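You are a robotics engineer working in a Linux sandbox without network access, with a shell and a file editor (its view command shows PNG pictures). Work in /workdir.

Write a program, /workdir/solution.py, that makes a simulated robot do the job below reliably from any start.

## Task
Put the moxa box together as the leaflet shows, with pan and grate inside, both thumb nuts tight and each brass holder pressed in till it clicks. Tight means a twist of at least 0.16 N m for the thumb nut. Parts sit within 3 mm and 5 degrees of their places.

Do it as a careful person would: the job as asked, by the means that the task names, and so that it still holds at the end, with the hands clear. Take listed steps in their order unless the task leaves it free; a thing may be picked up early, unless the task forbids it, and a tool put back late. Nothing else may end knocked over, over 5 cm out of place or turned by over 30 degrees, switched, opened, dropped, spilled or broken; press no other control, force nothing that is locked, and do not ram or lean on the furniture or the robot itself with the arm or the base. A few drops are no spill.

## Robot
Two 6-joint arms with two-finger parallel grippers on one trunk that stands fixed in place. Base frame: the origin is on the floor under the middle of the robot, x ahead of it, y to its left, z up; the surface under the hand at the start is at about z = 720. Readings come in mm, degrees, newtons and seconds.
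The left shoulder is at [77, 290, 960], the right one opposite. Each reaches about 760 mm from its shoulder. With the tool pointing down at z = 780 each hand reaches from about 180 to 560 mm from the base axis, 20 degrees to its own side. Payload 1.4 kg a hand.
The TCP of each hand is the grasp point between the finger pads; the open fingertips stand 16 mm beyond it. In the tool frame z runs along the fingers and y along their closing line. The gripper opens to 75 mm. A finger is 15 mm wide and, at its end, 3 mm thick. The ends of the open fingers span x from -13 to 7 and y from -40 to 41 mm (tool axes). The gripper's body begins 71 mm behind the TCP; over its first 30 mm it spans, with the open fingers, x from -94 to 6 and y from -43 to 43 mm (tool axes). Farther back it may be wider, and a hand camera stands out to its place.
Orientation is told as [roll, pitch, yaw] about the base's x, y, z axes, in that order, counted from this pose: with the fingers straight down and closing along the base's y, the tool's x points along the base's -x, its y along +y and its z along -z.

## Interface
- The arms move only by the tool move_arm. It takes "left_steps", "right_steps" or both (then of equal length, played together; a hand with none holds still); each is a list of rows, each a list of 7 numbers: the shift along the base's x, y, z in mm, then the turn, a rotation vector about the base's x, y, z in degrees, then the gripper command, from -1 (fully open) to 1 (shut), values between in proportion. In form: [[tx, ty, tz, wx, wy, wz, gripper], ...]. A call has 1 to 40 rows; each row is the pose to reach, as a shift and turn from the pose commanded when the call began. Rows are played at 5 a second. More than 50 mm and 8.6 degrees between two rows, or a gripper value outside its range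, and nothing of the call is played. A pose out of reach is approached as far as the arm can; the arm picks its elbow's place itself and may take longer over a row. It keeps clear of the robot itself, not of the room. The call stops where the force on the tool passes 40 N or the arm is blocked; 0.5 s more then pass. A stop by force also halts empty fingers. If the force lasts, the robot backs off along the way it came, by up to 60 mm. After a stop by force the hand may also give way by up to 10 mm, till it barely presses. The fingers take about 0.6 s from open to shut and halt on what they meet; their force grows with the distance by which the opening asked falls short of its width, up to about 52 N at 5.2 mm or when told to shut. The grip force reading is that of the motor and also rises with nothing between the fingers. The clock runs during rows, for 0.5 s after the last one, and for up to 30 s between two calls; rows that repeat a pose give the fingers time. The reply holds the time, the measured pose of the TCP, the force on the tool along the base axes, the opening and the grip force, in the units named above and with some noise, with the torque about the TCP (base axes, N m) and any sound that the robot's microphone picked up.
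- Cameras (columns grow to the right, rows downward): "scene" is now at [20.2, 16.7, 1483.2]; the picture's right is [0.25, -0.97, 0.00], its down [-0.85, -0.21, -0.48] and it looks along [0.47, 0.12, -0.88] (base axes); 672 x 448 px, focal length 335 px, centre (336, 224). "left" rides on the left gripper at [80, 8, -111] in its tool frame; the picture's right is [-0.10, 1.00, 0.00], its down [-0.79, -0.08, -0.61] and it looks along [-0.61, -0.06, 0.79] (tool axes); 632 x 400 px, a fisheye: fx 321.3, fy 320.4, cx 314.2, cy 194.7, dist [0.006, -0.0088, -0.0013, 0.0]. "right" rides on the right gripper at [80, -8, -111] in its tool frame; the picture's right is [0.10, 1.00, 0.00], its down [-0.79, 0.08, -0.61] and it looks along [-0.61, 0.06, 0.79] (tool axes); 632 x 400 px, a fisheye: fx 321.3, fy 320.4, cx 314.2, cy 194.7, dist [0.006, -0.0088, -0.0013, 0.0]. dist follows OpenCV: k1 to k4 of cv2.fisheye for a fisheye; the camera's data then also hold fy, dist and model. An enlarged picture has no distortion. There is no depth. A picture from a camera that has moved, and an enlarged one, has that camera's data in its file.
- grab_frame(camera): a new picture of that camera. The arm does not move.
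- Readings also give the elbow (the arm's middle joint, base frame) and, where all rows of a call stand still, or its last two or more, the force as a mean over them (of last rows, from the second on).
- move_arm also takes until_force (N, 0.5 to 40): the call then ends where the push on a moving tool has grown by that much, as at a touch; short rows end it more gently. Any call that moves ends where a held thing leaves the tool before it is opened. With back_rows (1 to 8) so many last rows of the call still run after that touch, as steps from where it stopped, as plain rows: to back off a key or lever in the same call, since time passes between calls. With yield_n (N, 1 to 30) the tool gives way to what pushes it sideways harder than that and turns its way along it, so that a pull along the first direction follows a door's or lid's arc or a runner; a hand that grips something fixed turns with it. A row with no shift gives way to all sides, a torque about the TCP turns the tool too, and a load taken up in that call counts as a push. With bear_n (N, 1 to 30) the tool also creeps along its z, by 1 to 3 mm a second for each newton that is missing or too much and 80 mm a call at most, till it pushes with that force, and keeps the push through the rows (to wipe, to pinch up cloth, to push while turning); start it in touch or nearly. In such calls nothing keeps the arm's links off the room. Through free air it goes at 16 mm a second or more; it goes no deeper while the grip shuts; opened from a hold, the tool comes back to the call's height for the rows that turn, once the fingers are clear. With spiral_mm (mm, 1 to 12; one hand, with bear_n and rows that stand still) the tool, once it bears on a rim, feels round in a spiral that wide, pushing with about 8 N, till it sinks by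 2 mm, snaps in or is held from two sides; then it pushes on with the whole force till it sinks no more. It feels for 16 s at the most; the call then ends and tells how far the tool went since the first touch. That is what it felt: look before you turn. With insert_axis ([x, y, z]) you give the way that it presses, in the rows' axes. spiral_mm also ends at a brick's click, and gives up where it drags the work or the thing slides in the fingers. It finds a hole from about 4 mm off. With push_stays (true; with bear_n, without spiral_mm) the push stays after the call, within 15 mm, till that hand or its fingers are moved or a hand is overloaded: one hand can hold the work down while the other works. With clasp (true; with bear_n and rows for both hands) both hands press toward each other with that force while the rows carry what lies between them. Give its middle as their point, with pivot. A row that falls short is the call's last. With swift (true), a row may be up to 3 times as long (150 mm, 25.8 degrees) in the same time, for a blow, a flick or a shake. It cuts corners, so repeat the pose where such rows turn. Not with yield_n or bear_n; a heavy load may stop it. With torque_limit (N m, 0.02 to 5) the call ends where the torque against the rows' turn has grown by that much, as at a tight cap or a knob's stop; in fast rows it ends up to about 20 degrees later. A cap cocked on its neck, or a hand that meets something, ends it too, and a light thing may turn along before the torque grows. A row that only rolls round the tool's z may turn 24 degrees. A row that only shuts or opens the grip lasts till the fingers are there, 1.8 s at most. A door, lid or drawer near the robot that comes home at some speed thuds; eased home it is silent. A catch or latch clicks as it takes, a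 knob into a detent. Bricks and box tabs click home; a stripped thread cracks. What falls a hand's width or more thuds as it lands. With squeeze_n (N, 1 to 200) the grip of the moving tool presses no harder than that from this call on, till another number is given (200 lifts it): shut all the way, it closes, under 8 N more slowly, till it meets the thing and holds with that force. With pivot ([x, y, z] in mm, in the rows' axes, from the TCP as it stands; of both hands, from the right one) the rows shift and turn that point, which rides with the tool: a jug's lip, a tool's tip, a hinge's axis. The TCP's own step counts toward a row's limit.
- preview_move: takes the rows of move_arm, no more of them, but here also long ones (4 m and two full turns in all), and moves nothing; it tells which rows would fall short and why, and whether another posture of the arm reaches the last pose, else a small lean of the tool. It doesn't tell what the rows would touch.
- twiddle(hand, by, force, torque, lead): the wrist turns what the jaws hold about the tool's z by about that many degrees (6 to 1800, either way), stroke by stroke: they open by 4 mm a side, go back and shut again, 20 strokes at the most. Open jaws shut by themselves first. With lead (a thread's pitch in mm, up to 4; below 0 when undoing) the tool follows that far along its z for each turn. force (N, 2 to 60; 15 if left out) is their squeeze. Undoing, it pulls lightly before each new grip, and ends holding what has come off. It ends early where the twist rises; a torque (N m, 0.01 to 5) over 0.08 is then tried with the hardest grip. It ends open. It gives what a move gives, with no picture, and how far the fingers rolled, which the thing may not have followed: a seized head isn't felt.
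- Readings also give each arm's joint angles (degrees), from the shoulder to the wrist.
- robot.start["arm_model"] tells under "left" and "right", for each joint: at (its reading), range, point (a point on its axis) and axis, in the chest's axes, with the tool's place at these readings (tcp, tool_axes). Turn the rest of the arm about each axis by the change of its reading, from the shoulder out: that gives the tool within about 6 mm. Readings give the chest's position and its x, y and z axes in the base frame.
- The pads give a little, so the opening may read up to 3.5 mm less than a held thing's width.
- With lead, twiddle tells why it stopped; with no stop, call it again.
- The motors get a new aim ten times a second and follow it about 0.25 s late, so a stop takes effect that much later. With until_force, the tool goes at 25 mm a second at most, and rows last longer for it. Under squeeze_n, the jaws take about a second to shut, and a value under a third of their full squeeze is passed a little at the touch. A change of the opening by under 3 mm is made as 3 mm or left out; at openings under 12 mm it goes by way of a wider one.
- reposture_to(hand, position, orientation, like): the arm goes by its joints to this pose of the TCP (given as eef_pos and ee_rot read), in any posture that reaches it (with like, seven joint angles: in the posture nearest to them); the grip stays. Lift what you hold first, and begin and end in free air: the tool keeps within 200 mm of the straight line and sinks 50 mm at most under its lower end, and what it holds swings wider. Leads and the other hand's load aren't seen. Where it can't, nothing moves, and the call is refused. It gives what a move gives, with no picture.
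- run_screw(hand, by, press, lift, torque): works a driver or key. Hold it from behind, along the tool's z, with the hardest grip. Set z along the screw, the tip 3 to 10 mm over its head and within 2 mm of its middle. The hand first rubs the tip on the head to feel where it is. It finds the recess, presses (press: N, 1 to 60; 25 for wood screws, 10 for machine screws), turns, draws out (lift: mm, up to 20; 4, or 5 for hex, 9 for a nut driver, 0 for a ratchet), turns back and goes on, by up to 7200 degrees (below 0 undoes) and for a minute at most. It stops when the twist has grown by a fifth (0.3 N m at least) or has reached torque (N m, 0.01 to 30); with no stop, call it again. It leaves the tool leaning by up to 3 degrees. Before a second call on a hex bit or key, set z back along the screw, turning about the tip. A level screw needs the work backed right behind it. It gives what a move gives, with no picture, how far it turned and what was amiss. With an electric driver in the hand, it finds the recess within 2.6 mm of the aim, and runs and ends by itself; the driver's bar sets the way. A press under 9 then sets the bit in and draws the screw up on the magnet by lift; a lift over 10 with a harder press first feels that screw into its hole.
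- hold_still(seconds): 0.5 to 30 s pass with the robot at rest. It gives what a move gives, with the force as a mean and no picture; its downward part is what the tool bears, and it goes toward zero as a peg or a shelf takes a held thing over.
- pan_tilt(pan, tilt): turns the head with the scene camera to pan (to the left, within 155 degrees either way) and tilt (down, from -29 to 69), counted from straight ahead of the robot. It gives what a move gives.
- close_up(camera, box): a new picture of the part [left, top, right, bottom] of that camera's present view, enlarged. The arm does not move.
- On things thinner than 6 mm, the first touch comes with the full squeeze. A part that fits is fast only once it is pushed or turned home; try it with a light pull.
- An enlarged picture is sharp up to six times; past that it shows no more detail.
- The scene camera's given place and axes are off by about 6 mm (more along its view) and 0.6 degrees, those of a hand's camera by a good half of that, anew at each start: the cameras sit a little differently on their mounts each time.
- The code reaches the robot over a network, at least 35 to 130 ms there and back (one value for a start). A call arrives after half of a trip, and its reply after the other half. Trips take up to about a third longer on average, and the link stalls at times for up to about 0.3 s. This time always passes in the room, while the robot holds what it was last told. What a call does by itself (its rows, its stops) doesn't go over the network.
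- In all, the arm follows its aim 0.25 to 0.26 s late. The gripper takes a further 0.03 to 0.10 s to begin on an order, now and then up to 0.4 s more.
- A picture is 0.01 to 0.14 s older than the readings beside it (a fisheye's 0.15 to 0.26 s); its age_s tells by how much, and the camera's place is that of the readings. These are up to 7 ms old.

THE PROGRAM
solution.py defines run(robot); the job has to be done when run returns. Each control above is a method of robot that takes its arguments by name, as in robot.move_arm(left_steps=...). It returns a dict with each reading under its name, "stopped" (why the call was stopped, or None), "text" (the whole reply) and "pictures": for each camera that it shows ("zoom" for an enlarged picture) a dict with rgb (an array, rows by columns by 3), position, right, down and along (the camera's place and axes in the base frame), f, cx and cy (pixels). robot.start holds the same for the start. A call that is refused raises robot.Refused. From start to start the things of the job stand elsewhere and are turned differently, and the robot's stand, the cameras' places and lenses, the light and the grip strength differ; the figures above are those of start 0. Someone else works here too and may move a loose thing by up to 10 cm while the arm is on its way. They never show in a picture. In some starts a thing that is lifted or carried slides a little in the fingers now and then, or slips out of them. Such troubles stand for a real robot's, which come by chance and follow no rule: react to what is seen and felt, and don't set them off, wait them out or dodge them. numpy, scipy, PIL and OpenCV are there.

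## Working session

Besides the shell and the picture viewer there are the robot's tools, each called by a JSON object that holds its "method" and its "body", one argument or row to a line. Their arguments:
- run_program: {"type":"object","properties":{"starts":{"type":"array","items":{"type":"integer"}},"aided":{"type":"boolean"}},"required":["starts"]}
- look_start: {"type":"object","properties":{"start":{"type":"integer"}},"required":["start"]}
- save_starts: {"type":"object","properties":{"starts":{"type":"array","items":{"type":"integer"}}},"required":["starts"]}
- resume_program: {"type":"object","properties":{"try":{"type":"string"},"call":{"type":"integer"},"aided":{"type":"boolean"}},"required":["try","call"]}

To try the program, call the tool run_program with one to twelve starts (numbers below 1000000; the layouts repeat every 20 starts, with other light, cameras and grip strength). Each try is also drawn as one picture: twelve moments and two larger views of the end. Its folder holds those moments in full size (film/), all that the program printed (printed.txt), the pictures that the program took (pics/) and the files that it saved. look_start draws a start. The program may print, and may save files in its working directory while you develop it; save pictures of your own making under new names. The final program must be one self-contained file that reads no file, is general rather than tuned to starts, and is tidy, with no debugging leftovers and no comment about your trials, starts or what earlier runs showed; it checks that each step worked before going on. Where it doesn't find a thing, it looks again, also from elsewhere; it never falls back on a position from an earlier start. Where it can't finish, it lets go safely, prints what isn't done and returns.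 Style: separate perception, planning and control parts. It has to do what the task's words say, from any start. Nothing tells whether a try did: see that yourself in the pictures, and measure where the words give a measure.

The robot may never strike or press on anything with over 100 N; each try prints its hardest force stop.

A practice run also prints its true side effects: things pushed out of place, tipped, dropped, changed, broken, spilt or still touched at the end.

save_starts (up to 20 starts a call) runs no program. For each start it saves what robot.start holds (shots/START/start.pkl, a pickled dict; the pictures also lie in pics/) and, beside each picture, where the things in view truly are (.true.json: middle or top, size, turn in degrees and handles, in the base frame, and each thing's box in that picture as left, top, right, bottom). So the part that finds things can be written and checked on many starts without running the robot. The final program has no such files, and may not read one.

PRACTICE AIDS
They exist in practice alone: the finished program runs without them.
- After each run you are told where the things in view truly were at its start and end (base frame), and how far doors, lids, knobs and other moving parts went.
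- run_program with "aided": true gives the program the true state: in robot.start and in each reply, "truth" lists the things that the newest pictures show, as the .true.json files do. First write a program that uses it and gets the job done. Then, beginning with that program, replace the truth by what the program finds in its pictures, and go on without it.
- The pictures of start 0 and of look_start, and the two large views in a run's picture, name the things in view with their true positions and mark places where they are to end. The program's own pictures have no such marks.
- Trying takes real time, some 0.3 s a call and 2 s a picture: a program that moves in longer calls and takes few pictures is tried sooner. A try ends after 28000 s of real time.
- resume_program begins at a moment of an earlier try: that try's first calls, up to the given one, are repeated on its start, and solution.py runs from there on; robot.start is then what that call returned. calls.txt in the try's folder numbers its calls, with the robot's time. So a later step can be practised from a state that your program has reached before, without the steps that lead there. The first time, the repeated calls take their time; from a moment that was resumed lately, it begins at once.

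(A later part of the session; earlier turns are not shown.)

View /tmp/pg.png

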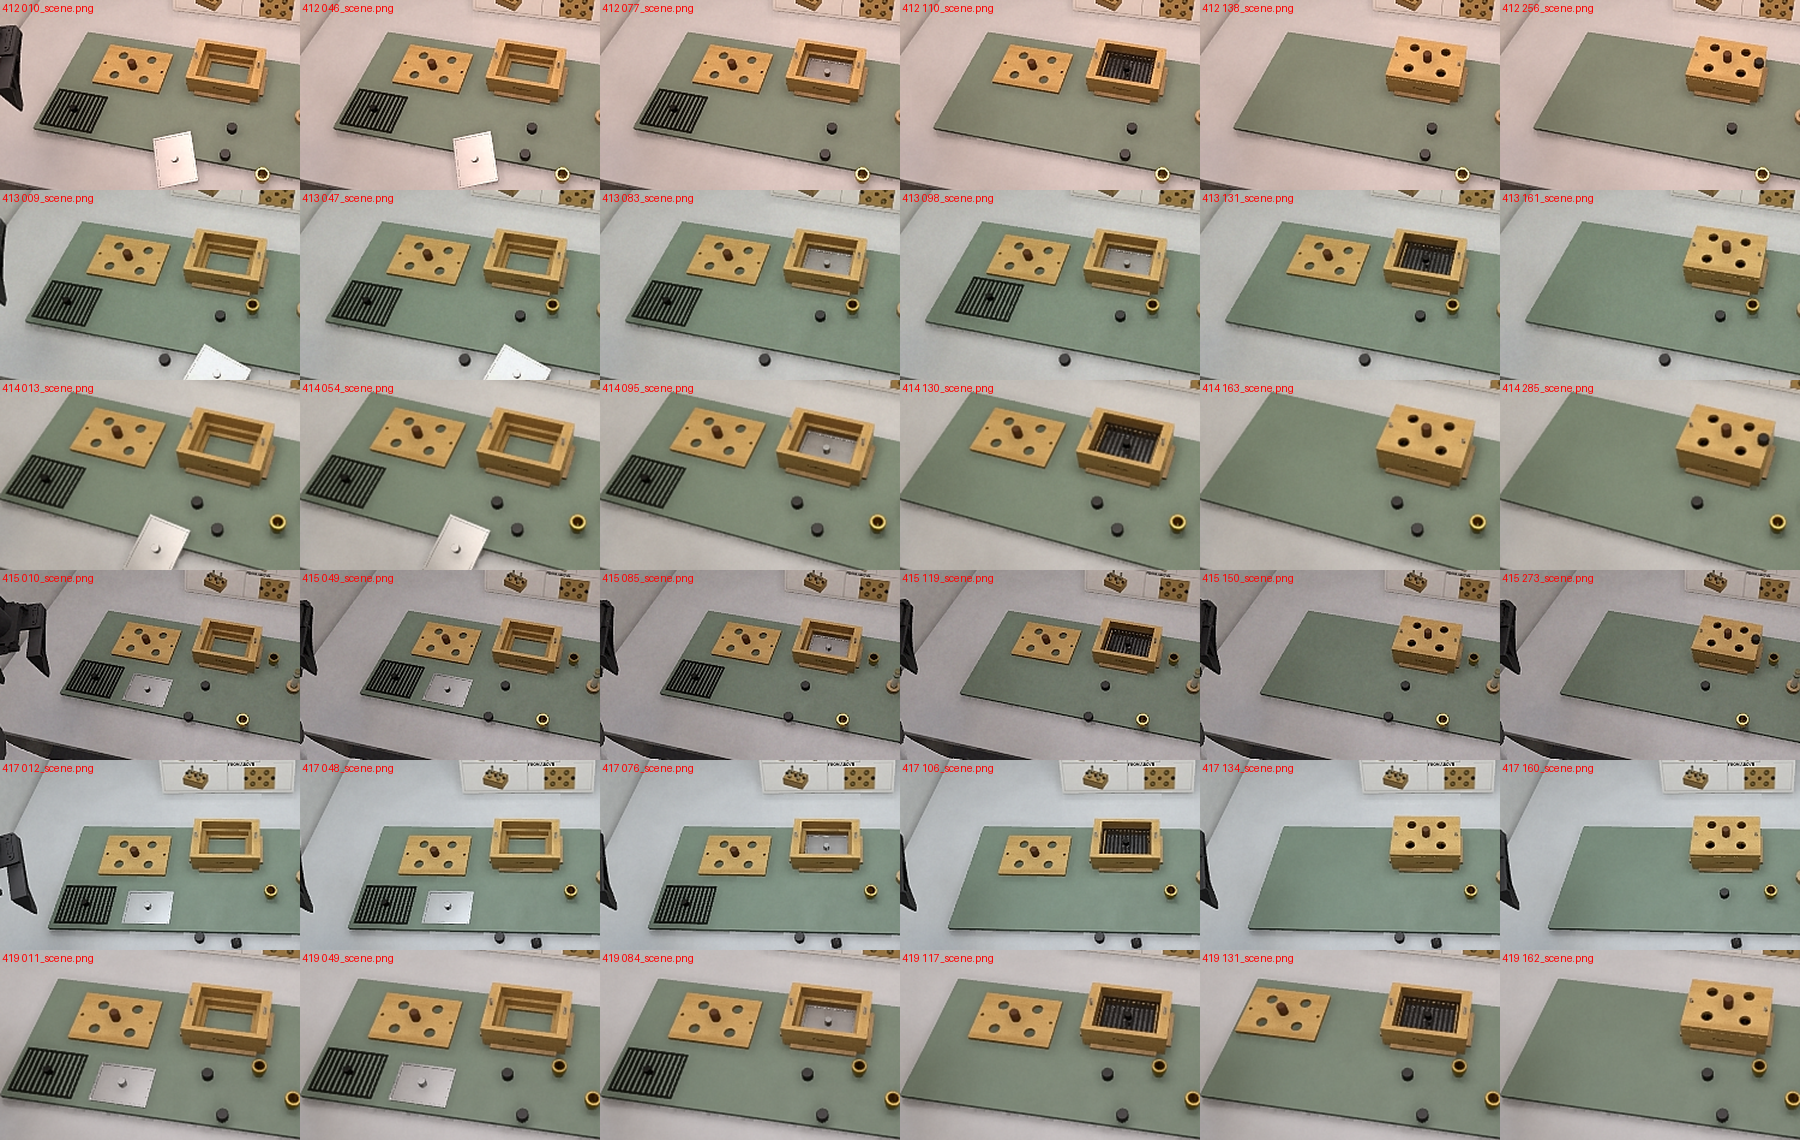

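View /tmp/h410.png

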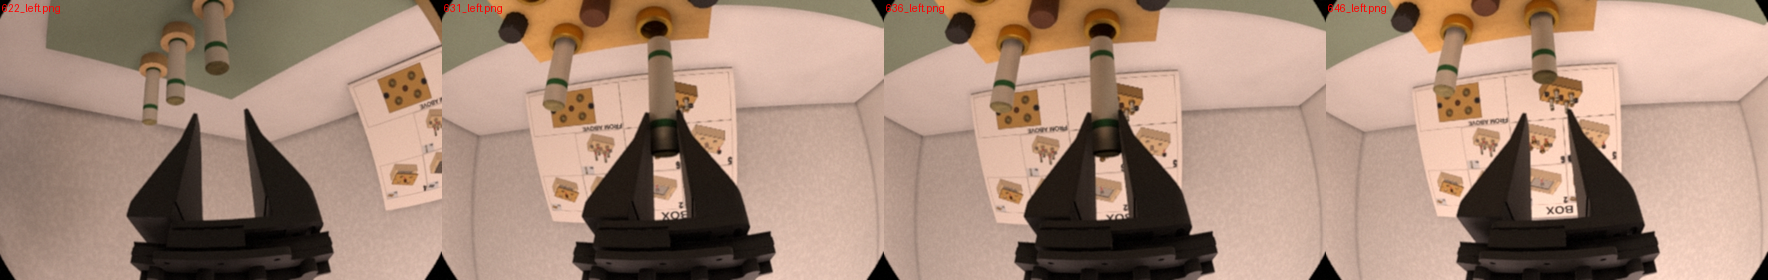

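View /tmp/h416.png

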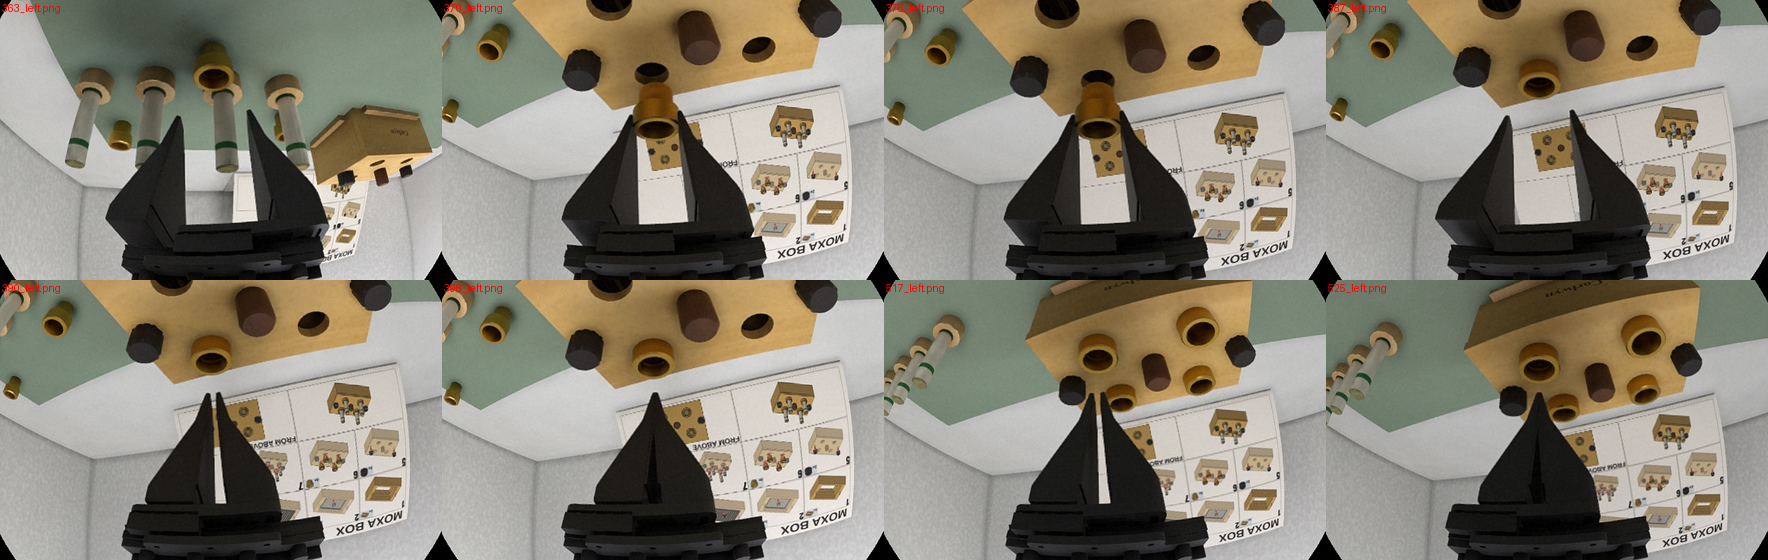

